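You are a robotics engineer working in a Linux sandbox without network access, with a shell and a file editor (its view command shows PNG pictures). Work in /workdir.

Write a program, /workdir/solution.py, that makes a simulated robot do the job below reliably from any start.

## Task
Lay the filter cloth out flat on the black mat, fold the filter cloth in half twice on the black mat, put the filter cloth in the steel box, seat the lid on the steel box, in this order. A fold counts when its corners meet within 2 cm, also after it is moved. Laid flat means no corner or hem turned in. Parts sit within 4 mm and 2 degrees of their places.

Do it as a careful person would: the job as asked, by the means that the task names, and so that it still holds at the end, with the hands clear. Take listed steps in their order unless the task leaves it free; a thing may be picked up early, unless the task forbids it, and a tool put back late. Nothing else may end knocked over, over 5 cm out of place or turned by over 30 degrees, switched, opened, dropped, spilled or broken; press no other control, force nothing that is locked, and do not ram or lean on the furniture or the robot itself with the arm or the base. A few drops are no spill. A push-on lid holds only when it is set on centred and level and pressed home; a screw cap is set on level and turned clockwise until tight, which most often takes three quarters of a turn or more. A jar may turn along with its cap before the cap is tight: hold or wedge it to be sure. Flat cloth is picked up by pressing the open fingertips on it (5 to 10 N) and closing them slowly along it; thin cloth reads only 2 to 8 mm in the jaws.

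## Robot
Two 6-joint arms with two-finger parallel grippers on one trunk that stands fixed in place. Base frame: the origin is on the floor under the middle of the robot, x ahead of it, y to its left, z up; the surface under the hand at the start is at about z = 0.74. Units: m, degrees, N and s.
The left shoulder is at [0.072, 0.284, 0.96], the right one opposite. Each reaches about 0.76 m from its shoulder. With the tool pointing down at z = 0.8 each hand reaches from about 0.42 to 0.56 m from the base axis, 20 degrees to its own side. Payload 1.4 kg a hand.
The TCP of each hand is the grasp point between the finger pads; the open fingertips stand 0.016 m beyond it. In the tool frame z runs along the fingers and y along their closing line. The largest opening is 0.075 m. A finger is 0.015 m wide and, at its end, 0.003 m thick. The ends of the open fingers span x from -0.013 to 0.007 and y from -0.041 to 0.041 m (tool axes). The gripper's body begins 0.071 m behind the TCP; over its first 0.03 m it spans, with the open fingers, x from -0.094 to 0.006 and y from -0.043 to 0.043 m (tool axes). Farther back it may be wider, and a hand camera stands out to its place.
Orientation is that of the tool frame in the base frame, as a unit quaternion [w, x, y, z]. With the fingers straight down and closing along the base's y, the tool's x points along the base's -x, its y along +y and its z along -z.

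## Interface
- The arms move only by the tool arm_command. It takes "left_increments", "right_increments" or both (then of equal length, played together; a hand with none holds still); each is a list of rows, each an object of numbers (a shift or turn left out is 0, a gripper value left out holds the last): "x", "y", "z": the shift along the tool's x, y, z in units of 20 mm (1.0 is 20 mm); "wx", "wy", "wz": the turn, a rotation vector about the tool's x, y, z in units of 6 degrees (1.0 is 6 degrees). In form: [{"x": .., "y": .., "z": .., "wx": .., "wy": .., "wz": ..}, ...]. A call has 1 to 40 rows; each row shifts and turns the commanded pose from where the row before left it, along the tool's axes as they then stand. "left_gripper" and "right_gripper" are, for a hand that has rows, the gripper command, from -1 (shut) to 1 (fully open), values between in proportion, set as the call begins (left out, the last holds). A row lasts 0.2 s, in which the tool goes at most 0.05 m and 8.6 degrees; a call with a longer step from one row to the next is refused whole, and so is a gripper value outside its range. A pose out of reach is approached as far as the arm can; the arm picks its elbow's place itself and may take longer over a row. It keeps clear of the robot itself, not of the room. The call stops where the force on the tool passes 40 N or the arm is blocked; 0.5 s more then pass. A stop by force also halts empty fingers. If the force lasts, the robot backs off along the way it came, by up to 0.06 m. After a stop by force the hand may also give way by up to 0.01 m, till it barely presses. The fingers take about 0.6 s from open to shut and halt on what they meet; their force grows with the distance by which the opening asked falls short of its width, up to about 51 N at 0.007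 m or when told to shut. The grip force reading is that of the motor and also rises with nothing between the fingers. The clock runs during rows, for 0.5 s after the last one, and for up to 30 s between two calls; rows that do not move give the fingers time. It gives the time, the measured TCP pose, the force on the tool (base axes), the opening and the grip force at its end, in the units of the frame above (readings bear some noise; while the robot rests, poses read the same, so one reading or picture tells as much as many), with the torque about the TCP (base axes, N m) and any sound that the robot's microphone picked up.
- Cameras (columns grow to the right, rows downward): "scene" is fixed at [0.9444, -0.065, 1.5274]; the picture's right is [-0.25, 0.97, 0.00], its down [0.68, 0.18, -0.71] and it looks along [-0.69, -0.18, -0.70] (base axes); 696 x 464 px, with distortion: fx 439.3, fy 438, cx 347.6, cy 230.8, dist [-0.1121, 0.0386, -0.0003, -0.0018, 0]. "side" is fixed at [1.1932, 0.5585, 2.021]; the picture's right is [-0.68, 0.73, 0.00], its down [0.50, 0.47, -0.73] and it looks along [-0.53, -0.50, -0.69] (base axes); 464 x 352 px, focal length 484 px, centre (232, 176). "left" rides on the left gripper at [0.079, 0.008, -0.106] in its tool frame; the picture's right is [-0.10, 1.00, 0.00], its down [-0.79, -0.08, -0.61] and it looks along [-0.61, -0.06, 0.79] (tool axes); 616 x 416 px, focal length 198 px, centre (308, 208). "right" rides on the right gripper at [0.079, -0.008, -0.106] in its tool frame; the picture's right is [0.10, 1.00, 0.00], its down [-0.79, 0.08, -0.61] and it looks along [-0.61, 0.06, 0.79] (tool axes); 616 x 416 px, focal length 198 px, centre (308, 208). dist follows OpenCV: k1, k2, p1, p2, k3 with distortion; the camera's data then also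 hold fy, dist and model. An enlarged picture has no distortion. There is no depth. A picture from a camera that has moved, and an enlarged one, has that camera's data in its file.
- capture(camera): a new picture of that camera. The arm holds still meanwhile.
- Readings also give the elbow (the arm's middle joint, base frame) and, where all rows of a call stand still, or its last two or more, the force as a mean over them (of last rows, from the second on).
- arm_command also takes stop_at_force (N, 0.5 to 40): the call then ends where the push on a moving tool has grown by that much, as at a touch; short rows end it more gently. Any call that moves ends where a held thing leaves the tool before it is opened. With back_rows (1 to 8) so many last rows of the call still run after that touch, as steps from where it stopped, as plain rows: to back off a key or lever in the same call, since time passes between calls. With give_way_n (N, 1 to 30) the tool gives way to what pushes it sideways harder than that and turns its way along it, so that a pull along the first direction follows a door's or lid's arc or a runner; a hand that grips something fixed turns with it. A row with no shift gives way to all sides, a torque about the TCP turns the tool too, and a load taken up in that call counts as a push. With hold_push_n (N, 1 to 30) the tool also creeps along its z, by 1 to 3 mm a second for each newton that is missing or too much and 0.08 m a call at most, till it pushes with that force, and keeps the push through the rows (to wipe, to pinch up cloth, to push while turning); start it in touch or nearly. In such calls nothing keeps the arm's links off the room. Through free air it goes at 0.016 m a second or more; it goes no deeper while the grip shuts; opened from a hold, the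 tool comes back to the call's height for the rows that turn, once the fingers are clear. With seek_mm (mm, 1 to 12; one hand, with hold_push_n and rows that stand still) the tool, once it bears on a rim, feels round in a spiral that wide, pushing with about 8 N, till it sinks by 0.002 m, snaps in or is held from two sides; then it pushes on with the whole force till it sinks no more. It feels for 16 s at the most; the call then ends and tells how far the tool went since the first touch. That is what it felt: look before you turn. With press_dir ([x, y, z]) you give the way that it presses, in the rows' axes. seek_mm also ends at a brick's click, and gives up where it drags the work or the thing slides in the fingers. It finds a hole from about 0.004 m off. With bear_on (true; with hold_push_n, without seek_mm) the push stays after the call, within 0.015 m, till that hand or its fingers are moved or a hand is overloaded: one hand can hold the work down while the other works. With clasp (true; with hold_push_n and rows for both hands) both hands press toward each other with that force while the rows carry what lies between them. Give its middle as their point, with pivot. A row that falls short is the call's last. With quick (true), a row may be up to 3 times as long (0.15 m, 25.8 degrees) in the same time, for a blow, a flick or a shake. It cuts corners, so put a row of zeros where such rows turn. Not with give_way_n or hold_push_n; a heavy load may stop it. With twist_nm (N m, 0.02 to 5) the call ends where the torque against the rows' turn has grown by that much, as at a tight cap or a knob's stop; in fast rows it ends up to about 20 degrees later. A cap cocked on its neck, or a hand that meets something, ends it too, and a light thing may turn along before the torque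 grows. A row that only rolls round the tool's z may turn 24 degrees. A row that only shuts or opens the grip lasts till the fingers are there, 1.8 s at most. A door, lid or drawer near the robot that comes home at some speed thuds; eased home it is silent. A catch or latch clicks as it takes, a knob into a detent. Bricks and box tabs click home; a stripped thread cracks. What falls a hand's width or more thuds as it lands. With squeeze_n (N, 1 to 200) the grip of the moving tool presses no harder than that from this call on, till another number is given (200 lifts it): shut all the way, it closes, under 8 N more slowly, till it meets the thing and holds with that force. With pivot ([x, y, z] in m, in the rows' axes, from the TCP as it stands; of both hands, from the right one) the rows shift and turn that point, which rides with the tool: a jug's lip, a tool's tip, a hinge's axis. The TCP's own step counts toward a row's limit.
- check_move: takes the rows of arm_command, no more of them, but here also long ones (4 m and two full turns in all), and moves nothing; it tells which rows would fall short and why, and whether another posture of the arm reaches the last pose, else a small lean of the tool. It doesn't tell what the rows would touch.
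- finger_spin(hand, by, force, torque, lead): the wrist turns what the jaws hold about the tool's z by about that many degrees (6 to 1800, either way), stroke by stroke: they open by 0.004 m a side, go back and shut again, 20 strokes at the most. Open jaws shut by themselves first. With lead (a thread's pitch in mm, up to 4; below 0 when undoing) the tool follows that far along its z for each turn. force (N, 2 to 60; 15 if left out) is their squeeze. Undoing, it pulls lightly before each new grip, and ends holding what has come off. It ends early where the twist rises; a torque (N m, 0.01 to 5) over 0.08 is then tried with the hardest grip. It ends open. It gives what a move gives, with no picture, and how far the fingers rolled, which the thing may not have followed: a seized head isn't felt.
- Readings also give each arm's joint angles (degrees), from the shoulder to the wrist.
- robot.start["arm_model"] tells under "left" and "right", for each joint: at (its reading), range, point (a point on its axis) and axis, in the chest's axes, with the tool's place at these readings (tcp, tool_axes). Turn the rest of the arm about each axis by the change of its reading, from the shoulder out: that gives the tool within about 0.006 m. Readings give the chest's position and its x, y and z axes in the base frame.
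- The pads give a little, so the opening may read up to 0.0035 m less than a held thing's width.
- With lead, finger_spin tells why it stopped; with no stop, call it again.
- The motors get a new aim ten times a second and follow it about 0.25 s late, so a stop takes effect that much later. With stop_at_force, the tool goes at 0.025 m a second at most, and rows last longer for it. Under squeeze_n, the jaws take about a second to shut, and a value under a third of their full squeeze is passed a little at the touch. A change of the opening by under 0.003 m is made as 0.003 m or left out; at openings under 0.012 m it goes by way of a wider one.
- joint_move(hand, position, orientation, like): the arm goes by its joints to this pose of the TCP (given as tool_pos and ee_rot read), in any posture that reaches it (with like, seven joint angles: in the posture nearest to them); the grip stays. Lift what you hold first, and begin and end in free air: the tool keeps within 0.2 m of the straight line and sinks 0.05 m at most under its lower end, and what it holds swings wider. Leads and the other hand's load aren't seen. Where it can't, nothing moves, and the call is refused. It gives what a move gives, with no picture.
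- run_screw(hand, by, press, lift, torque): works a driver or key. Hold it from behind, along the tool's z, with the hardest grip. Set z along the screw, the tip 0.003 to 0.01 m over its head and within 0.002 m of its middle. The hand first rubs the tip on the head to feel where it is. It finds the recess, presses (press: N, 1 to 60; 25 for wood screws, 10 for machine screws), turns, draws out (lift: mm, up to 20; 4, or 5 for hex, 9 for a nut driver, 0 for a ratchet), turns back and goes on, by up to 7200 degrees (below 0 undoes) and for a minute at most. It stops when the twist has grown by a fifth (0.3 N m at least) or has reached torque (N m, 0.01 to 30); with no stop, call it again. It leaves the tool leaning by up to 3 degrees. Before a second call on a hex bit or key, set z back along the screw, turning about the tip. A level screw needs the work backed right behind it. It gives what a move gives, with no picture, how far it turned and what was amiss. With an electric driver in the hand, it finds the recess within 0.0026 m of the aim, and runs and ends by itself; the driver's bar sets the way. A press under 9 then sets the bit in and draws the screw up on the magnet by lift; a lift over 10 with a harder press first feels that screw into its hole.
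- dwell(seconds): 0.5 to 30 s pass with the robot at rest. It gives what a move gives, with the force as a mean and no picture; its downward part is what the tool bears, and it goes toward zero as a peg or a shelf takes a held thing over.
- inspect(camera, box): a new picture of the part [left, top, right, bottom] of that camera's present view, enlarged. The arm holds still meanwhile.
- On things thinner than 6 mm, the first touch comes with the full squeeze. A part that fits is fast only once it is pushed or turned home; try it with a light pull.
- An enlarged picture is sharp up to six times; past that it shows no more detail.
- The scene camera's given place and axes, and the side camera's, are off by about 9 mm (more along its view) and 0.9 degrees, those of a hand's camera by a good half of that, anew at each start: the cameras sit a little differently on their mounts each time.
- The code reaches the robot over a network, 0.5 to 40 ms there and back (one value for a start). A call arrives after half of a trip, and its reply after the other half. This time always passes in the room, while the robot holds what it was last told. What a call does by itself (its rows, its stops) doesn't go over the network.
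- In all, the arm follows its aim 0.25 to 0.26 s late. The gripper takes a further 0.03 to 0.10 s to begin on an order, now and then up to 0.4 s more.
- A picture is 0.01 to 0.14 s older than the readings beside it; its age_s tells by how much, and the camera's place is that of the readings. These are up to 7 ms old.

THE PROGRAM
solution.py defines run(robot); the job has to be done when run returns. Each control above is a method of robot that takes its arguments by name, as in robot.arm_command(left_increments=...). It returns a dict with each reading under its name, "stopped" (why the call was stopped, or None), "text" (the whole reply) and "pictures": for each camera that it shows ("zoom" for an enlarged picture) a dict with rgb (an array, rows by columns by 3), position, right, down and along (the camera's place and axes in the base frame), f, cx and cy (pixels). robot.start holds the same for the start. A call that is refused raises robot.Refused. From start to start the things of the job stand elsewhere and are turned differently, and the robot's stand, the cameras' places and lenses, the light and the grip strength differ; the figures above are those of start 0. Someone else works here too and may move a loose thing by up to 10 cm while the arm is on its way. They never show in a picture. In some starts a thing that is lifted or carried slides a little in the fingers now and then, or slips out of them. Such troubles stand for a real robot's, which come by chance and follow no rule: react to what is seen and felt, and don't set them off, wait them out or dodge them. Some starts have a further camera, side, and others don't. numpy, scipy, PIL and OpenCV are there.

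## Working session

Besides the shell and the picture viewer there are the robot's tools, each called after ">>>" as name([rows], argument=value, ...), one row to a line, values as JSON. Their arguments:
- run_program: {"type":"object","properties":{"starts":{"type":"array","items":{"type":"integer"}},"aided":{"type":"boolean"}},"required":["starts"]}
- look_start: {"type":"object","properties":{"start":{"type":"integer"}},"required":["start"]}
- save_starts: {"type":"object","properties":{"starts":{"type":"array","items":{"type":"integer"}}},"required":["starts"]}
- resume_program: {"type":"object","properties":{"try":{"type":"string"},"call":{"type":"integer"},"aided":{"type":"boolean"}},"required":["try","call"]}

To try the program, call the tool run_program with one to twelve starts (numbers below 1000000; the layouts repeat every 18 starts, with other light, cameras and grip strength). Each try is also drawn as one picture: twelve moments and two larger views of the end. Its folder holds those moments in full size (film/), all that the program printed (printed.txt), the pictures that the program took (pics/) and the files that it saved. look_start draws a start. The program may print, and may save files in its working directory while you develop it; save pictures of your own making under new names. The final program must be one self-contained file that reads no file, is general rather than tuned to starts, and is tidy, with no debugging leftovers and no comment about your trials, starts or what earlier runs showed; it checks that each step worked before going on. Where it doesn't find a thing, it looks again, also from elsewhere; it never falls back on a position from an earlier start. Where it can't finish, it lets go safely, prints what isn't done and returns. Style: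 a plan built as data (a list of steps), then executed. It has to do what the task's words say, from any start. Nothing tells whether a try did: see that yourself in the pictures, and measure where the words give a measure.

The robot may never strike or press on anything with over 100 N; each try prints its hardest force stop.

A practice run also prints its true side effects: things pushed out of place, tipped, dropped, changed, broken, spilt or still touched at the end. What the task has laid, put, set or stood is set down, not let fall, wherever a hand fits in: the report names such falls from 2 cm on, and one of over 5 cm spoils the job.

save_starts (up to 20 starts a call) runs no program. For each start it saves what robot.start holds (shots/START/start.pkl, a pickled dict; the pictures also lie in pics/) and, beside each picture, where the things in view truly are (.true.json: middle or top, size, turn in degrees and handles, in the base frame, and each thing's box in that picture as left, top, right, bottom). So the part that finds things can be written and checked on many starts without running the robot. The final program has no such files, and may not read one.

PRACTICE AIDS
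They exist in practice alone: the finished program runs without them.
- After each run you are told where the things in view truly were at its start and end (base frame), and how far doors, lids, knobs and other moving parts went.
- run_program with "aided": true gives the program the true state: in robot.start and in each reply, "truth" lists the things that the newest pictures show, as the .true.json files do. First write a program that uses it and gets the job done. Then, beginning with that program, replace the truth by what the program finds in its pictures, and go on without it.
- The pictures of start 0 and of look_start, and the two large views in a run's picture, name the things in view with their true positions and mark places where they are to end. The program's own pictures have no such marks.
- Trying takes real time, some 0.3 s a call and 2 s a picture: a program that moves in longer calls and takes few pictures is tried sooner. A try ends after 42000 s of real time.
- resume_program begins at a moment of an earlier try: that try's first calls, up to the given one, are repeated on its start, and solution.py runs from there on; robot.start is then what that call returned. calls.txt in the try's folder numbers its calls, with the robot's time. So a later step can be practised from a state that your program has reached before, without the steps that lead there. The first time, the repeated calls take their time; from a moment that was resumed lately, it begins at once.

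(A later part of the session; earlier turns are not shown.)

```bash
cd /workdir && cat src/c_survey.py src/d_motion.py
```

```text
# ---------------------------------------------------------------- self-calibration

FINGER_ENDS = np.array([[0.005, -0.039, 0.016], [0.005, 0.039, 0.016]])
HANDS = ('left', 'right')


def robust_fit(residuals, covariance, guess, noise):
    """Most likely parameters under a Gaussian prior round zero and heavy-tailed residuals."""
    prior, x = np.linalg.inv(covariance), guess.copy()
    start = residuals(x)
    slopes = np.array([(residuals(x + 1e-5 * e) - start) / 1e-5 for e in np.eye(len(x))]).T
    for _ in range(8):
        error = residuals(x)
        weight = 1 / (noise ** 2 + (1.4 * error) ** 2)
        information = prior + (slopes.T * weight) @ slopes
        x = x - np.linalg.solve(information, prior @ x + (slopes.T * weight) @ error)
    return x, np.linalg.inv(information)


class Survey:
    """A Kalman estimate of how the stand, the cameras and the joints truly sit, learnt from pictures."""

    def __init__(self, start, mat_middle, mat_turn):
        stand = np.r_[-about_z(-mat_turn)[:2, :2] @ mat_middle, -mat_turn]
        camera = [0.007] * 3 + [rad(0.7)] * 3
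        arm = [rad(1.5)] * 6 + [0.002] * 3 + [rad(0.8)] * 3 + [0.004] * 3 + [rad(0.5)] * 3
        parts = [('stand', stand, [0.03, 0.03, rad(3)]), ('table', TABLE_SIDES, [0.008] * 4),
                 ('scene', np.zeros(6), camera), ('side', np.zeros(6), camera),
                 ('left', np.zeros(18), arm), ('right', np.zeros(18), arm)]
        ends = np.cumsum([len(mean) for _, mean, _ in parts])
        self.part = {name: np.arange(end - len(mean), end) for (name, mean, _), end in zip(parts, ends)}
        self.x = np.concatenate([mean for _, mean, _ in parts])
        self.covariance = np.diag(np.concatenate([spread for _, _, spread in parts]) ** 2)
        self.foot, self.mount, self.white, self.fixed = {}, {}, {}, {}
        chest = np.array(start['chest position'])
        for name in HANDS:
            model, view = start['arm_model'][name], View(name, start['pictures'][name])
            axes = Rotation.from_matrix(np.transpose(model['tool_axes'])).as_matrix()
            self.foot[name] = chest + np.r_[model['point'][0][:2], 0]
            self.mount[name] = (axes.T @ (view.read_place - chest - model['tcp']), axes.T @ view.read_axes)
            body = view.tint()[int(0.92 * len(view.rgb)):, int(view.centre[0]) - 25:int(view.centre[0]) + 25]
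            self.white[name] = np.median(body.reshape(-1, 2), 0) - GRIPPER_TINT

    def stand(self, x=None):
        tx, ty, angle = (self.x if x is None else x)[self.part['stand']]
        return np.array([tx, ty, 0]), about_z(angle)

    def foot_pose(self, name, x=None):
        x = self.x if x is None else x
        shift, swing = self.stand(x)
        own = x[self.part[name]]
        return shift + swing @ (self.foot[name] + own[6:9]), swing @ turn(own[9:12])

    def tool_pose(self, name, q, x=None):
        x = self.x if x is None else x
        foot, lean = self.foot_pose(name, x)
        tcp, axes = chain(q + x[self.part[name]][:6])[3:]
        return foot + lean @ tcp, lean @ axes

    def joints_for(self, name, tcp, axes):
        foot, lean = self.foot_pose(name)
        return solve_chain(lean.T @ (tcp - foot), lean.T @ axes) - self.x[self.part[name]][:6]

    def mount_pose(self, name, x=None):
        own = (self.x if x is None else x)[self.part[name]]
        return self.mount[name][0] + own[12:15], turn(own[15:18]) @ self.mount[name][1]

    def camera_pose(self, view, x):
        if view.q is None:
            shift, swing = self.stand(x)
            own = x[self.part[view.camera]]
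            return shift + swing @ (view.read_place + own[:3]), swing @ turn(own[3:]) @ view.read_axes
        tcp, axes = self.tool_pose(view.camera, view.q, x)
        place, camera_axes = self.mount_pose(view.camera, x)
        return tcp + axes @ place, axes @ camera_axes

    def view(self, camera, data):
        view = View(camera, data)
        view.white = self.white.get(camera, np.zeros(2))
        if camera in HANDS:
            place, camera_axes = self.mount[camera]
            axes = view.read_axes @ camera_axes.T
            view.q = solve_chain(view.read_place - axes @ place - self.foot[camera], axes)
        view.place, view.axes = self.camera_pose(view, self.x)
        return view

    def slopes(self, function, names):
        """How a function of the estimate changes with the named parts of it."""
        slopes = np.zeros((len(function(self.x)), len(self.x)))
        for i in np.concatenate([self.part[name] for name in names]):
            step = np.eye(len(self.x))[i] * 1e-5
            slopes[:, i] = (function(self.x + step) - function(self.x - step)) / 2e-5
        return slopes

    def absorb(self, slopes, before, change, after):
        """Take in that a linear function of the estimate, spread as before, proved to be change, spread as after."""
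        gain = self.covariance @ slopes.T @ np.linalg.inv(before)
        self.x = self.x + gain @ change
        self.covariance = self.covariance - gain @ (before - after) @ gain.T

    def register(self, view):
        """Fit the view's pose to the sides of the mat and the table, and learn from it."""
        place, axes, table = view.place, view.axes, self.x[self.part['table']]

        def deviation(x):
            other_place, other_axes = self.camera_pose(view, x)
            return np.r_[other_place - place, turn_vector(other_axes @ axes.T), x[self.part['table']] - table]

        def pose(change):
            return place + change[:3], turn(change[3:6]) @ axes

        slopes = self.slopes(deviation, ('stand', 'table', view.camera))
        play = [0.0002] * 3 + [rad(0.01)] * 3 if view.q is None else [0.0012] * 3 + [rad(0.2)] * 3
        before = slopes @ self.covariance @ slopes.T + np.diag(np.r_[play, [0.001] * 4] ** 2)
        spread = np.sqrt(before.diagonal())
        widest = np.clip(2.5 * view.focal[0] * (spread[:3].max() / (place[2] - MAT_Z) + spread[3:6].max()), 6, 26)
        change = np.zeros(10)
        for reach in (widest, widest / 2.5, 3):
            view.place, view.axes = pose(change)
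            found = find_sides(view, round(reach), table + change[6:])
            if len(found) < 15:
                view.place, view.axes = place, axes
                return False
            side, found_at = found[:, 0].astype(int), change[6:].copy()

            def residuals(trial):
                moved = ((side >= 4) * (trial[6:] - found_at)[side % 4])[:, None] * SIDE_NORMALS[side % 4]
                return ((view.project(found[:, 1:4] + moved, pose(trial)) - found[:, 4:6]) * found[:, 6:]).sum(1)

            change, after = robust_fit(residuals, before, change, max(reach / 5, 0.8))
        if np.median(np.abs(residuals(change))) > 0.7 or change @ np.linalg.solve(before, change) > 45:
            view.place, view.axes = place, axes
            return False
        self.absorb(slopes, before, change, after)
        view.place, view.axes = pose(change)
        return True

    def register_fingers(self, name, views):
        """Learn where a hand's camera sits from the open fingers, which stay dark in every view."""
        view = views[0]
        bright = np.max([v.logs[..., 1] for v in views], 0)

        def ends(x):
            return view.project(FINGER_ENDS, self.mount_pose(name, x)).ravel()

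        seen = []
        for u, v in ends(self.x).reshape(2, 2).astype(int):
            patch = cv2.resize(np.exp(bright[v - 20:v + 40, u - 24:u + 24]), None, fx=4, fy=4,
                               interpolation=cv2.INTER_CUBIC)
            dark, light = np.percentile(patch[160:], 10), np.median(patch[:80])
            _, labels, stats, _ = cv2.connectedComponentsWithStats(np.uint8(patch < 0.55 * dark + 0.45 * light))
            if light < 1.6 * dark or len(stats) < 2:
                return False
            rows, columns = np.nonzero(labels == 1 + stats[1:, cv2.CC_STAT_AREA].argmax())
            if rows.min() == 0:
                return False
            seen += [u - 24 + (columns[rows < rows.min() + 6].mean() + 0.5) / 4, v - 20 + rows.min() / 4 - 0.5]
        slopes, noise = self.slopes(ends, (name,)), np.eye(4) * 0.8 ** 2
        before = slopes @ self.covariance @ slopes.T
        share = before @ np.linalg.inv(before + noise)
        surprise = seen - ends(self.x)
        if surprise @ np.linalg.solve(before + noise, surprise) > 30:
            return False
        self.absorb(slopes, before, share @ surprise, before - share @ before)
        return True


# ---------------------------------------------------------------- motion

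JOINT_SIGNS = {'left': np.array([-1, 1, 1, 1, 1, 1]), 'right': np.array([1, 1, 1, 1, -1, -1])}
JOINT_STIFFNESS = np.array([80., 80, 80, 10, 10, 10])
JOINT_EASE = np.array([1, 1, 1, 0.5, 0.3, 0.3])
OPEN = 0.075
ROW_TIME = 0.2
GRIPPER_BALLS = np.array([[-0.044, 0, -0.12, 0.04], [-0.066, 0, -0.085, 0.045], [-0.022, 0, -0.085, 0.045],
                          [0.04, 0, -0.105, 0.014], [0.085, 0, -0.112, 0.021], [-0.02, 0, -0.045, 0.032],
                          [-0.008, 0, -0.015, 0.02], [-0.003, 0, 0.005, 0.012]])
PLATE = np.array([[-0.12, -0.41, 0.84], [0.15, 0.41, 0.90]])


def grip_axes(facing, tilt=0.0, tilt_heading=None):
    """Tool axes with the camera looking along facing, and the fingers tilted toward tilt_heading."""
    toward = facing if tilt_heading is None else tilt_heading
    return turn(-tilt * np.r_[left_of(direction(toward)), 0]) @ about_z(facing) @ FINGERS_DOWN


def gap_between(balls, others):
    return (norm(balls[:, None, :3] - others[:, :3], axis=2) - balls[:, 3:] - others[:, 3]).min()


def tip_jacobian(q):
    def tip(angles):
        tcp, axes = chain(angles)[3:]
        return tcp + axes @ TCP_TO_TIP
    return np.array([(tip(q + 1e-4 * e) - tip(q)) / 1e-4 for e in np.eye(6)]).T


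class Hand:
    """One arm, addressed by the true pose of the point between its fingertips."""

    def __init__(self, name, survey, start):
        self.name, self.survey = name, survey
        self.read(start)
        self.aim = self.q.copy()
        self.goal = self.q.copy()
        self.load = np.zeros(6)
        self.opening = OPEN

    def read(self, reply):
        angles = np.array(reply[self.name + '_joint angles'])[[0, 1, 3, 4, 5, 6]]
        self.q = rad(angles - [0, 0, 0, 0, 90, 0]) * JOINT_SIGNS[self.name]
        self.width = reply[self.name + '_grip_width']
        self.force = self.survey.stand()[1] @ reply[self.name + '_wrist_force']

    @property
    def foot(self):
        return self.survey.foot_pose(self.name)[0]

    def pose(self, q=None):
        tcp, axes = self.survey.tool_pose(self.name, self.q if q is None else q)
        return tcp + axes @ TCP_TO_TIP, axes

    @property
    def tip(self):
        return self.pose()[0]

    def joints(self, tip, axes):
        return self.survey.joints_for(self.name, tip - axes @ TCP_TO_TIP, axes)

    def crowding(self, q):
        """How far each part of the hand intrudes on the room kept round the shoulders' plate and over the table."""
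        balls = self.balls(q)[-10:]
        shift, swing = self.survey.stand()
        centres = (balls[:, :3] - shift) @ swing
        gaps = np.r_[norm(centres - np.clip(centres, *PLATE), axis=1) - balls[:, 3], (balls[:-3, 2] - balls[:-3, 3]) - MAT_Z]
        return np.maximum(0.015 - gaps, 0)

    def can_take(self, q):
        return joint_room(q) > rad(2) and not self.crowding(q).any()

    def reach(self, tip, axes, guess=None, hinge=None):
        """Joint angles that put the fingertips there, the axes turned as little as need be, and that about the hinge."""
        def misfit(q):
            place, actual = self.pose(q)
            error = turn_vector(actual @ axes.T)
            error = error if hinge is None else error - 0.7 * (error @ hinge) * hinge
            return np.r_[(place - tip) / 0.0005, error / rad(10), self.crowding(q) / 0.001]

        low, high = JOINT_LOW + rad(2), JOINT_HIGH - rad(2)
        q = self.joints(tip, axes)
        guess = q if guess is None else guess
        if self.can_take(q) and abs(q[5] - guess[5]) < np.pi:
            return q
        return least_squares(misfit, np.clip(guess, low + 0.01, high - 0.01), bounds=(low, high), ftol=1e-3,
                             max_nfev=60).x

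    def shifted(self, q, tip):
        """Joint angles near these that bring the fingertips to this place nearby."""
        for _ in range(3):
            slopes = self.survey.foot_pose(self.name)[1] @ tip_jacobian(q) * JOINT_EASE
            step = slopes.T @ np.linalg.solve(slopes @ slopes.T + 1e-4 * np.eye(3), tip - self.pose(q)[0])
            q = np.clip(q + JOINT_EASE * step, JOINT_LOW - rad(2), JOINT_HIGH + rad(2))
        return q

    def outward(self, xy):
        return heading(np.asarray(xy)[:2] - self.foot[:2])

    def balls(self, q=None):
        """Balls (x, y, z, radius) that cover the arm; the last eight are the hand."""
        q = (self.q if q is None else q) + self.survey.x[self.survey.part[self.name]][:6]
        elbow, joint, wrist, tcp, axes = chain(q)
        motor = wrist + 0.055 * np.cross(about_z(q[0])[:, 1], unit(joint - wrist))
        centres = np.vstack([np.linspace(0 * elbow, elbow, 6), np.linspace(elbow, joint, 6), wrist, motor,
                             tcp + GRIPPER_BALLS[:, :3] @ axes.T])
        foot, lean = self.survey.foot_pose(self.name)
        return np.c_[foot + centres @ lean.T, np.r_[np.full(14, 0.042), GRIPPER_BALLS[:, 3]]]

    def bearing(self, force):
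        """The joint offsets with which the fingertips exert this force."""
        return tip_jacobian(self.q).T @ (self.survey.stand()[1].T @ force) / JOINT_STIFFNESS

    def aims_along(self, path, load):
        """Joint aims that make the sticking joints follow the path."""
        lead = np.clip(self.aim - self.q - self.load, -1.5 * STICTION, 1.5 * STICTION)
        wanted, last, aims = lead.copy(), self.q, []
        for k, q in enumerate(path):
            step = q - last
            moves = np.abs(step) > rad(0.1)
            wanted = np.where(moves, np.sign(step) * STICTION, wanted)
            wanted = np.where(np.abs(load) > 0.5 * STICTION, np.sign(load) * STICTION, wanted)
            last = np.where(moves, q, last)
            lead = lead + np.clip(wanted - lead, -rad(1.4), rad(1.4))
            share = min((k + 1) / max(len(path) - 1, 1), 1)
            aims.append(q + lead + self.load + share * (load - self.load))
        return aims


def row_between(before, after):
    """The row that leads from one set of joint angles to another."""
    (tcp, axes), (next_tcp, next_axes) = chain(before)[3:], chain(after)[3:]
    numbers = np.r_[axes.T @ (next_tcp - tcp) / 0.02, turn_vector(axes.T @ next_axes) / rad(6)]
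    return dict(zip(('x', 'y', 'z', 'wx', 'wy', 'wz'), numbers.tolist()))


def row_length(before, after):
    """That row's share of the longest step allowed."""
    numbers = list(row_between(before, after).values())
    return max(norm(numbers[:3]) * 0.02 / 0.049, norm(numbers[3:]) * 6 / 8.4)


def short_steps(before, after):
    """The way between two sets of joint angles for each hand, cut into steps that a row can make."""
    parts = int(np.ceil(max(row_length(a, b) for a, b in zip(before, after))))
    if parts <= 1:
        return [after]
    stops = np.linspace(before, after, parts + 1)
    return [step for a, b in zip(stops, stops[1:]) for step in short_steps(a, b)]


def paced(path):
    """The path (steps by hands by joints), slowed where it is fast and eased in and out."""
    lengths = np.array([max(max(row_length(a, b) for a, b in zip(before, after)), np.abs(after - before).max() / rad(13))
                        for before, after in zip(path, path[1:])])
    gone = np.cumsum(lengths) - lengths / 2
    allowed = np.minimum(np.sqrt(0.04 + np.minimum(0.5 * gone, 0.22 * (lengths.sum() - gone))), 0.86)
    times = np.r_[0, np.cumsum(np.maximum(lengths / allowed, 1))]
    return interp1d(times, path, axis=0)(np.linspace(0, times[-1], int(np.ceil(times[-1] - 0.01)) + 1))


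class Rig:
    """Both arms and all cameras."""

    def __init__(self, robot, survey):
        self.robot, self.survey = robot, survey
        self.left, self.right = self.hands = [Hand(name, survey, robot.start) for name in HANDS]

    def other(self, hand):
        return self.right if hand is self.left else self.left

    def hidden(self, view):
        """Where the robot may stand between the camera and the table."""
        mask = np.uint8(~view.clear_of_gripper())
        shift, swing = self.survey.stand()
        plate = np.array([[x, y, z] for x in np.linspace(*PLATE[:, 0], 3) for y in np.linspace(*PLATE[:, 1], 9)
                          for z in PLATE[:, 2]]) @ swing.T + shift
        plate = plate[(plate - view.place) @ view.axes[:, 2] > 0.05]
        if len(plate):
            cv2.fillConvexPoly(mask, cv2.convexHull(np.int32(view.project(plate))), 1)
        for hand in self.hands:
            for ball in hand.balls()[:0 if hand.name == view.camera else None]:
                depth = (ball[:3] - view.place) @ view.axes[:, 2]
                if depth > 0.1:
                    radius = (ball[3] + 0.022) * view.focal[0] * norm(ball[:3] - view.place) / depth ** 2
                    cv2.circle(mask, tuple(int(n) for n in view.project(ball[:3])), int(radius), 1, -1)
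        return mask > 0

    def command(self, **arguments):
        reply = self.robot.arm_command(**arguments)
        for hand in self.hands:
            hand.read(reply)
            if reply['stopped'] and hand.name + '_increments' in arguments:
                hand.aim, hand.goal, hand.load = hand.q.copy(), hand.q.copy(), np.zeros(6)
        return reply

    def play(self, paths, openings=None, loads=None, **options):
        """Run joint paths of equal length; False if the robot stopped short of their end."""
        hands, aims = list(paths), []
        path = paced(np.stack([[hand.q] + list(paths[hand]) for hand in hands], 1))
        for k, hand in enumerate(hands):
            load = (loads or {}).get(hand, np.zeros(6))
            aims.append(hand.aims_along(list(path[1:, k]) + [path[-1, k]], load))
            hand.goal, hand.load = path[-1, k], load
        steps = [np.array([hand.aim for hand in hands])]
        for step in np.stack(aims, 1):
            steps += short_steps(steps[-1], step)
        for first in range(0, len(steps) - 1, 40):
            arguments, chunk = dict(options), np.array(steps[first:first + 41])
            for hand, line in zip(hands, chunk.transpose(1, 0, 2)):
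                arguments[hand.name + '_increments'] = [row_between(a, b) for a, b in zip(line, line[1:])]
                hand.aim = line[-1]
                if first == 0 and hand in (openings or {}):
                    hand.opening = openings[hand]
                    arguments[hand.name + '_gripper'] = float(2 * hand.opening / OPEN - 1)
            reply = self.command(**arguments)
            if reply['stopped']:
                return False
            short = re.search(r'out of reach.*?row (\d+)', reply['text'])
            if short and len(hands) == 2:
                for hand, aim in zip(hands, chunk[int(short[1])]):
                    hand.aim, hand.goal = aim, hand.q.copy()
                return False
        return True

    def line(self, routes, speed=0.2, rows=1, **extras):
        """Lead the fingertips along straight lines through lists of joint angles, the hands in step."""
        paths = {hand: [] for hand in routes}
        stops = {hand: [(hand.pose(q)[0], q) for q in [hand.q] + route] for hand, route in routes.items()}
        for k in range(len(next(iter(routes.values())))):
            legs = {hand: stop[k] + stop[k + 1] for hand, stop in stops.items()}
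            count = max(max(norm(end - tip) / (speed * ROW_TIME), np.abs(end_q - q).max() / rad(12))
                        for tip, q, end, end_q in legs.values())
            for share in np.linspace(0, 1, max(int(np.ceil(count)), rows) + 1)[1:]:
                for hand, (tip, q, end, end_q) in legs.items():
                    paths[hand].append(hand.shifted(q + share * (end_q - q), tip + share * (end - tip)))
        return self.play(paths, **extras)

    def swing(self, goals, **extras):
        """Go to these joint angles by the shortest way."""
        count = int(max(np.abs(q - hand.q).max() / rad(12) for hand, q in goals.items())) + 2
        return self.play({hand: np.linspace(hand.q, q, count)[1:] for hand, q in goals.items()}, **extras)

    def settle(self, hands, within=0.003, tries=2):
        """Nudge the joints until the fingertips rest where they were last sent."""
        for _ in range(tries):
            astray = [hand for hand in hands if norm(hand.tip - hand.pose(hand.goal)[0]) > within]
            if astray:
                self.play({hand: [hand.goal] for hand in astray})

    def grip(self, openings, rows=2, **options):
        """Set the fingers' openings while the arms keep their aim."""
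        arguments = dict(options)
        for hand, opening in openings.items():
            hand.opening = opening
            arguments[hand.name + '_increments'] = [{}] * rows
            arguments[hand.name + '_gripper'] = float(2 * opening / OPEN - 1)
        return self.command(**arguments)

    def rest(self, seconds):
        reply = self.robot.dwell(seconds=seconds)
        for hand in self.hands:
            hand.read(reply)

    def look(self, camera):
        """A new picture; that of a hand camera is fitted to the mat."""
        for pause in (0, 1.0):
            if pause:
                self.rest(pause)
            view = self.survey.view(camera, self.robot.capture(camera=camera)['pictures'][camera])
            view.registered = camera not in HANDS or self.survey.register(view)
            if view.registered:
                break
        view.hidden = self.hidden(view)
        return view

    def zoom(self, view, points, margin=0.0):
        """An enlarged picture, from where the view was taken, of the part round these points."""
        spots = np.array([point + margin * np.array([x, y, 0]) for point in points for x in (-1, 1) for y in (-1, 1)])
        pixels, size = view.project(spots), np.array(view.rgb.shape[1::-1])
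        span = size * np.clip((np.ptp(pixels, axis=0) / size).max(), 1 / 6, 1)
        corner = np.clip((pixels.min(0) + pixels.max(0) - span) / 2, 0, size - span)
        box = [int(n) for n in np.r_[corner, corner + span]]
        close = self.survey.view(view.camera, self.robot.inspect(camera=view.camera, box=box)['pictures']['zoom'])
        close.place, close.axes = view.place, view.axes
        close.hidden = self.hidden(close)
        return close

    def fixed_views(self, points, margin=0.0):
        """Enlarged pictures of these points from the cameras that stand in the room."""
        return [self.zoom(self.survey.view(*start), points, margin) for start in self.survey.fixed.items()]
```

```bash
cd /workdir && cat src/e_setup.py src/f_cloth_vision.py src/g_cloth_hands.py
```

```text
# ---------------------------------------------------------------- getting ready

def start_survey(robot):
    """Find the mat and fit the fixed cameras to it."""
    pictures = dict(robot.start['pictures'])
    fixed = [name for name in ('scene', 'side') if name in pictures]
    for camera in fixed * 3:
        view = View(camera, pictures[camera])
        mat = find_mat(view)
        if mat is not None:
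            break
        pictures[camera] = robot.capture(camera=camera)['pictures'][camera]
    else:
        raise Failed('the mat is not in view')
    survey = Survey(robot.start, *mat)
    survey.white[camera] = view.white
    for camera in fixed:
        view = survey.view(camera, pictures[camera])
        measure_white(view)
        survey.register(view)
        measure_white(view)
        survey.white[camera] = view.white
        survey.fixed[camera] = pictures[camera]
    return survey


def survey_poses(hand):
    """Poses high over the table from which the hand's camera sees the sides of the mat."""
    middle = hand.outward((0, 0))
    inward = -1 if hand.name == 'left' else 1
    poses = []
    for swing, reach, height, tilt, roll in ((-18, 0.33, 0.27, 8, 25), (-12, 0.42, 0.20, 12, -20),
                                             (-25, 0.47, 0.16, 20, 60), (-22, 0.40, 0.25, 42, 0)):
        way = middle + inward * rad(swing)
        poses.append(hand.reach(at(hand.foot[:2] + reach * direction(way), height),
                                grip_axes(way + inward * rad(roll), rad(tilt), way)))
    return poses


def learn_arms(rig):
    """Show each hand's camera the mat from several poses."""
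    views = {hand: [] for hand in rig.hands}
    for poses in zip(*[survey_poses(hand) for hand in rig.hands]):
        rig.swing(dict(zip(rig.hands, poses)))
        for hand in rig.hands:
            view = rig.look(hand.name)
            if view.registered and measure_white(view):
                rig.survey.white[hand.name] = view.white
            views[hand].append(view)
    for hand in rig.hands:
        rig.survey.register_fingers(hand.name, views[hand])


# ---------------------------------------------------------------- seeing the cloth

TABLE_GRID = Grid((-0.30, -0.47), (0.37, 0.50), 0.001)


def disc(radius):
    return cv2.getStructuringElement(cv2.MORPH_ELLIPSE, (2 * radius + 1,) * 2)


def largest_patch(mask):
    """The outline of the mask's largest patch as (row, column) cells, and the patch with its holes filled."""
    outlines = cv2.findContours(np.uint8(mask), cv2.RETR_EXTERNAL, cv2.CHAIN_APPROX_NONE)[0]
    filled = np.zeros(mask.shape, np.uint8)
    if not outlines:
        return np.zeros((0, 2)), filled > 0
    outline = max(outlines, key=cv2.contourArea)
    return outline[:, 0, ::-1], cv2.drawContours(filled, [outline], 0, 1, -1) > 0


def table_pixels(view):
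    """Where the view shows the table top or what lies on it."""
    rows, columns = view.rgb.shape[:2]
    pixels = np.stack(np.meshgrid(np.arange(2, columns, 4), np.arange(2, rows, 4)), -1)
    xy = view.on_plane(pixels)[..., :2]
    on_table = (xy @ SIDE_NORMALS[:, :2].T < TABLE_SIDES + [-0.005, 0.03, 0.03, 0]).all(-1)
    return cv2.resize(np.uint8(on_table), (columns, rows), interpolation=cv2.INTER_NEAREST) > 0


def cloth_pixels(view):
    """Where the view shows the cloth: bright, and of a hue that no blend of wood and grey has."""
    logs = np.log(cv2.GaussianBlur(view.rgb.astype(np.float32), (0, 0), 2.0) + 4)
    tint = logs[..., :2] - logs[..., 1:] - view.white
    hue, light = tint[..., 1] - 1.47 * tint[..., 0], view.logs[..., 1]
    usable = table_pixels(view) & (view.rgb[..., 2] < 246)
    plain = usable & (hue < 0.055)
    if plain.sum() > 2000:
        hue = hue - np.median(hue[plain])
    hued = usable & (hue > 0.045) & (tint[..., 1] > 0.08) & ((view.rgb[..., 0] < 248) | (tint[..., 1] < 0.25))
    sure = cv2.erode(np.uint8(hued), disc(4)) > 0
    if sure.sum() < 30:
        return np.zeros(light.shape, bool)
    level = np.percentile(light[sure], 60)
    dark = plain & (light < level - 0.5) & view.grey() & ~view.hidden
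    floor = np.median(light[dark]) + 0.2 if dark.sum() > 2000 else level - 0.7
    core = cv2.morphologyEx(np.uint8(hued & (light > floor)), cv2.MORPH_OPEN, disc(2))
    rim = ((cv2.dilate(core, disc(3)) > 0) & (light > np.maximum(cv2.dilate(light, disc(3)) - 0.42, floor))
           & (view.tint()[..., 0] < 0.14) & (tint[..., 1] > 0.09))
    mask = np.uint8(rim | (cv2.erode(core, disc(3)) > 0))
    return cv2.medianBlur(cv2.morphologyEx(mask, cv2.MORPH_CLOSE, disc(2)), 3) > 0


class Outline:
    """The cloth's outline on the mat's plane, as points a millimetre apart, counter-clockwise."""

    def __init__(self, mask):
        cells, self.mask = largest_patch(mask)
        self.area = self.mask.sum() * TABLE_GRID.step ** 2
        self.points = np.zeros((0, 2))
        if self.area > 5e-4:
            xy = gaussian_filter1d(TABLE_GRID.place(cells), 1.0, axis=0, mode='wrap')
            xy = xy if cv2.contourArea(np.float32(xy), True) > 0 else xy[::-1]
            along = np.r_[0, np.cumsum(norm(np.diff(xy, axis=0), axis=1))]
            self.points = np.stack([np.interp(np.arange(0, along[-1], 0.001), along, c) for c in xy.T], 1)
            self.middle = TABLE_GRID.place(np.argwhere(self.mask).mean(0))

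    def corners(self, arm=22):
        """The pointed places of the outline."""
        count = len(self.points)
        if count < 4 * arm:
            return []
        ahead, behind = (unit(np.roll(self.points, -k, 0) - self.points) for k in (arm, -arm))
        angles = np.arctan2((left_of(ahead) * behind).sum(1), (ahead * behind).sum(1)) % (2 * np.pi)
        peaks = np.flatnonzero((angles == minimum_filter1d(angles, arm, mode='wrap')) & (angles < rad(135)))
        return [Corner(np.roll(self.points, -k, 0)) for k in peaks]

    def nearest(self, xy):
        return int(norm(self.points - xy, axis=1).argmin())

    def bulge(self, start, end):
        """How far the outline strays from the straight line between two of its places, the shorter way round."""
        first, last = sorted((self.nearest(start), self.nearest(end)))
        arc = min(self.points[first:last + 1], np.vstack([self.points[last:], self.points[:first + 1]]), key=len)
        return np.abs((arc - start) @ left_of(unit(end - start))).max()

    def quad(self, ahead):
        """The corners near-left, far-left, far-right and near-right of a four-cornered outline, else None."""
        corners = self.corners()
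        if len(corners) < 4:
            return None
        ways = [a * ahead + b * left_of(ahead) for a, b in ((-1, 1), (1, 1), (1, -1), (-1, -1))]
        quad = [max(corners, key=lambda corner: corner.xy @ way) for way in ways]
        return quad if len(set(quad)) == 4 else None


class Corner:
    """A pointed place of an outline that starts there: its apex, its sides and how square it is."""

    def __init__(self, points):
        self.sides, self.runs, anchors, wobble = [], [], [], 0
        for stretch in (points[1:], points[:0:-1]):
            near = stretch[4:32]
            anchor, way = near.mean(0), np.linalg.svd(near - near.mean(0))[2][0]
            way = way * np.sign(way @ (near[-1] - near[0]))
            wobble = max(wobble, np.abs((near - anchor) @ left_of(way)).max())
            astray = np.abs((stretch - anchor) @ left_of(way)) > 0.003 + 0.12 * (stretch - anchor) @ way * (
                np.arange(len(stretch)) > 18)
            self.runs.append(0.001 * (4 + np.argmax(astray[4:])))
            self.sides.append(way)
            anchors.append(anchor)
        steps = np.linalg.lstsq(np.transpose([self.sides[0], -self.sides[1]]), anchors[1] - anchors[0], rcond=None)[0]
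        crossing = anchors[0] + steps[0] * self.sides[0]
        self.blunt = norm(points - crossing, axis=1).min()
        self.xy = crossing if self.blunt < 0.004 else points[0]
        self.inward = unit(self.sides[0] + self.sides[1])
        self.angle = np.arccos(np.clip(self.sides[0] @ self.sides[1], -1, 1))
        self.doubt = (((self.angle - np.pi / 2) / rad(12)) ** 2 + (max(self.blunt - 0.001, 0) / 0.0015) ** 2
                      + (wobble / 0.0015) ** 2)


def cloth_outline(views):
    """The outline of what some view shows as cloth and no view shows as bare."""
    cloth, bare = False, False
    for view in views:
        shown = np.uint8(TABLE_GRID.draw(view, cloth_pixels(view), MAT_Z + 0.001) > 0.5)
        filled = largest_patch(cv2.morphologyEx(shown, cv2.MORPH_CLOSE, disc(9)))[1]
        cloth, bare = cloth | filled, bare | (TABLE_GRID.draw(view, ~view.hidden, MAT_Z + 0.001) > 0.9) & ~filled
    return Outline(cv2.morphologyEx(np.uint8(cloth & ~bare), cv2.MORPH_OPEN, disc(1)))


# ---------------------------------------------------------------- handling the cloth

CLOTH_SIDE = 0.318
LAYER = 0.002
SCOOP_OPENING = 0.04
SCOOP_MARGIN = 0.006
SCOOP_DEPTH = 0.016
HOVER = 0.09
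HOLDING = 0.0011


def upright(hand, tip, facing=None, tilt=0.0):
    """Joint angles for this place with the fingers pointing down as nearly as they can, facing so or as now."""
    way = hand.outward(tip)
    roll = np.clip(hand.q[5] if facing is None else facing - way, JOINT_LOW[5], JOINT_HIGH[5])
    guess = np.r_[hand.joints(tip, grip_axes(way, tilt))[:5], roll]
    return hand.reach(tip, grip_axes(way + roll, tilt, way), guess, np.r_[left_of(direction(way)), 0])


def watch_pose(hand, xy):
    """A pose high by the shoulder from which the hand's camera sees this place clear of the fingers."""
    way, far = hand.outward(xy), norm(xy - hand.foot[:2])
    tilt = np.clip(np.arctan2(far - 0.13, 0.45) - rad(8), rad(12), rad(45))
    return upright(hand, at(hand.foot[:2] + 0.24 * direction(way), 0.33), way, tilt)


def look_round(rig, xy, margin):
    """Enlarged pictures of this place from all cameras, with both hands out of the way."""
    rig.swing({hand: watch_pose(hand, xy) for hand in rig.hands})
    return (rig.fixed_views([at(xy)], margin)
            + [rig.zoom(rig.look(hand.name), [at(xy)], margin) for hand in rig.hands])


def tipped(toward, angle):
    """The turn that tips this level direction downward."""
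    return turn(np.r_[left_of(toward), 0] * angle)


class Scoop:
    """A grasp in which one finger sweeps over the mat and turns a corner up against the other."""

    def __init__(self, hand, xy, bisector, layers, swing, side, least_tilt):
        self.hand, self.xy, self.bisector, self.layers = hand, xy, bisector, layers
        self.style = (swing, side, least_tilt)
        self.inward = direction(heading(bisector) + swing)
        self.facing = hand.outward(xy) + wrap(heading(self.inward) + side * np.pi / 2 - hand.outward(xy))
        self.middle = xy + self.inward * (SCOOP_OPENING / 2 - SCOOP_MARGIN) + 0.02 * (
            bisector - self.inward * np.cos(swing))
        lean = tipped(self.inward, -layers * LAYER / 2 / SCOOP_OPENING)
        for self.tilt in np.arange(least_tilt, rad(43), rad(2)):
            self.axes = lean @ grip_axes(self.facing, self.tilt)
            self.q = hand.joints(at(self.middle), self.axes)
            self.possible = hand.can_take(self.q)
            if self.possible:
                break
        self.balls = hand.balls(self.q)
        self.cost = (self.tilt / rad(30)) ** 2 + (swing / rad(25)) ** 2

    def pose(self, height):
        tip = at(self.middle, height + 0.005 * np.sin(self.tilt) + self.layers * LAYER / 4)
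        return self.hand.reach(tip, self.axes, self.q, self.axes[:, 1])

    def aimed(self, outline, within):
        """This scoop, put right by an outline seen from close by; None if its place is not in that."""
        if not len(outline.points):
            return None
        corners = [corner.xy for corner in outline.corners() if corner.inward @ self.bisector > 0.3]
        places = sorted(corners, key=lambda xy: norm(xy - self.xy)) + [outline.points[outline.nearest(self.xy)]]
        xy = next((xy for xy in places if norm(xy - self.xy) < within), None)
        return None if xy is None else Scoop(self.hand, xy, self.bisector, self.layers, *self.style)

    def hem(self, toward):
        """The heading of the corner's hem that runs more nearly that way."""
        angle = wrap(heading(toward) - heading(self.bisector))
        return heading(toward) - angle + np.copysign(np.pi / 4, angle)

    def carrying(self, hem, yaw, over, bend):
        """Axes that keep this hem straight with the cloth yawed, turned over about the hem and bent at the fingertips."""
        body = direction(2 * heading(self.bisector) - hem)
        return about_z(yaw) @ tipped(body, over) @ tipped(self.inward, bend - np.pi / 2) @ self.axes


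def scoop_options(hand, corner, layers=1, tilts=(0,)):
    """The scoops of this corner that the hand can make, the easiest first."""
    options = [Scoop(hand, corner.xy, corner.inward, layers, rad(swing), side, rad(tilt))
               for swing in (0, 15, -15, 30, -30) for side in (1, -1) for tilt in tilts]
    return sorted((scoop for scoop in options if scoop.possible), key=lambda scoop: scoop.cost)


def take(rig, scoops, within=0.025, force=7.0):
    """Look closely, press the open fingers down and shut them slowly; the scoops as made, or None."""
    made = {scoop.hand: scoop for scoop in scoops}
    for _ in range(3):
        hands = [scoop.hand for scoop in scoops]
        if not rig.line({s.hand: [s.pose(HOVER)] for s in scoops}, speed=0.25,
                        openings=dict.fromkeys(hands, SCOOP_OPENING)):
            return None
        scoops = [s.aimed(cloth_outline([rig.look(s.hand.name)]), within) for s in scoops]
        if None in scoops:
            note('aim failed')
            return None
        made.update(zip(hands, scoops))
        rig.line({s.hand: [s.pose(0.015)] for s in scoops}, rows=3)
        rig.line({s.hand: [s.pose(-0.003)] for s in scoops}, speed=0.04)
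        rig.play({hand: [hand.goal] for hand in hands}, loads={hand: hand.bearing(-force * UP) for hand in hands})
        note(*[f'press {s.hand.name[0]} {(s.xy * 1e3).round()} in {np.degrees(heading(s.inward)):.0f} face {np.degrees(s.facing):.0f} tilt {np.degrees(s.tilt):.0f} z{(s.hand.tip[2] - MAT_Z) * 1e3:.0f} off {(s.hand.tip[:2] - s.middle) @ s.inward * 1e3:.0f},{(s.hand.tip[:2] - s.middle) @ left_of(s.inward) * 1e3:.0f} F{s.hand.force[2]:.0f} |' for s in scoops])
        rig.grip(dict.fromkeys(hands, 0.0), rows=5, squeeze_n=30)
        rig.line({s.hand: [s.pose(0.008)] for s in scoops}, speed=0.1)
        note('  widths', np.array([hand.width * 10 for hand in hands]))
        scoops = [scoop for scoop in scoops if scoop.hand.width < HOLDING + (scoop.layers - 1) * 0.6 * LAYER]
        if not scoops:
            return list(made.values())
        rig.grip({scoop.hand: SCOOP_OPENING for scoop in scoops})
    return None


def let_go(rig, hands, opening=0.018):
    """Open the fingers a little and draw them back off the cloth."""
    rig.grip(dict.fromkeys(hands, opening), rows=2)
    routes = {}
    for hand in hands:
        tip, axes = hand.pose()
        back = hand.reach(tip - 0.028 * axes[:, 2], axes, hand.q)
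        routes[hand] = [back, upright(hand, np.r_[hand.pose(back)[0][:2], max(MAT_Z + HOVER, tip[2] + 0.03)])]
    rig.line(routes, speed=0.12)


def put_down(rig):
    """Lower whatever the hands still hold to just over the mat, and let it go."""
    for hand in rig.hands:
        if hand.opening == 0 and hand.width > HOLDING and hand.tip[2] > MAT_Z + 0.04:
            side = 0.1 if hand is rig.left else -0.1
            place = np.clip(hand.tip[:2], [-0.15, min(side, 0.16 * np.sign(side))], [0.05, max(side, 0.16 * np.sign(side))])
            rig.line({hand: [upright(hand, at(place, 0.03))]}, speed=0.15)
        if hand.opening == 0:
            let_go(rig, [hand], 0.03)
```

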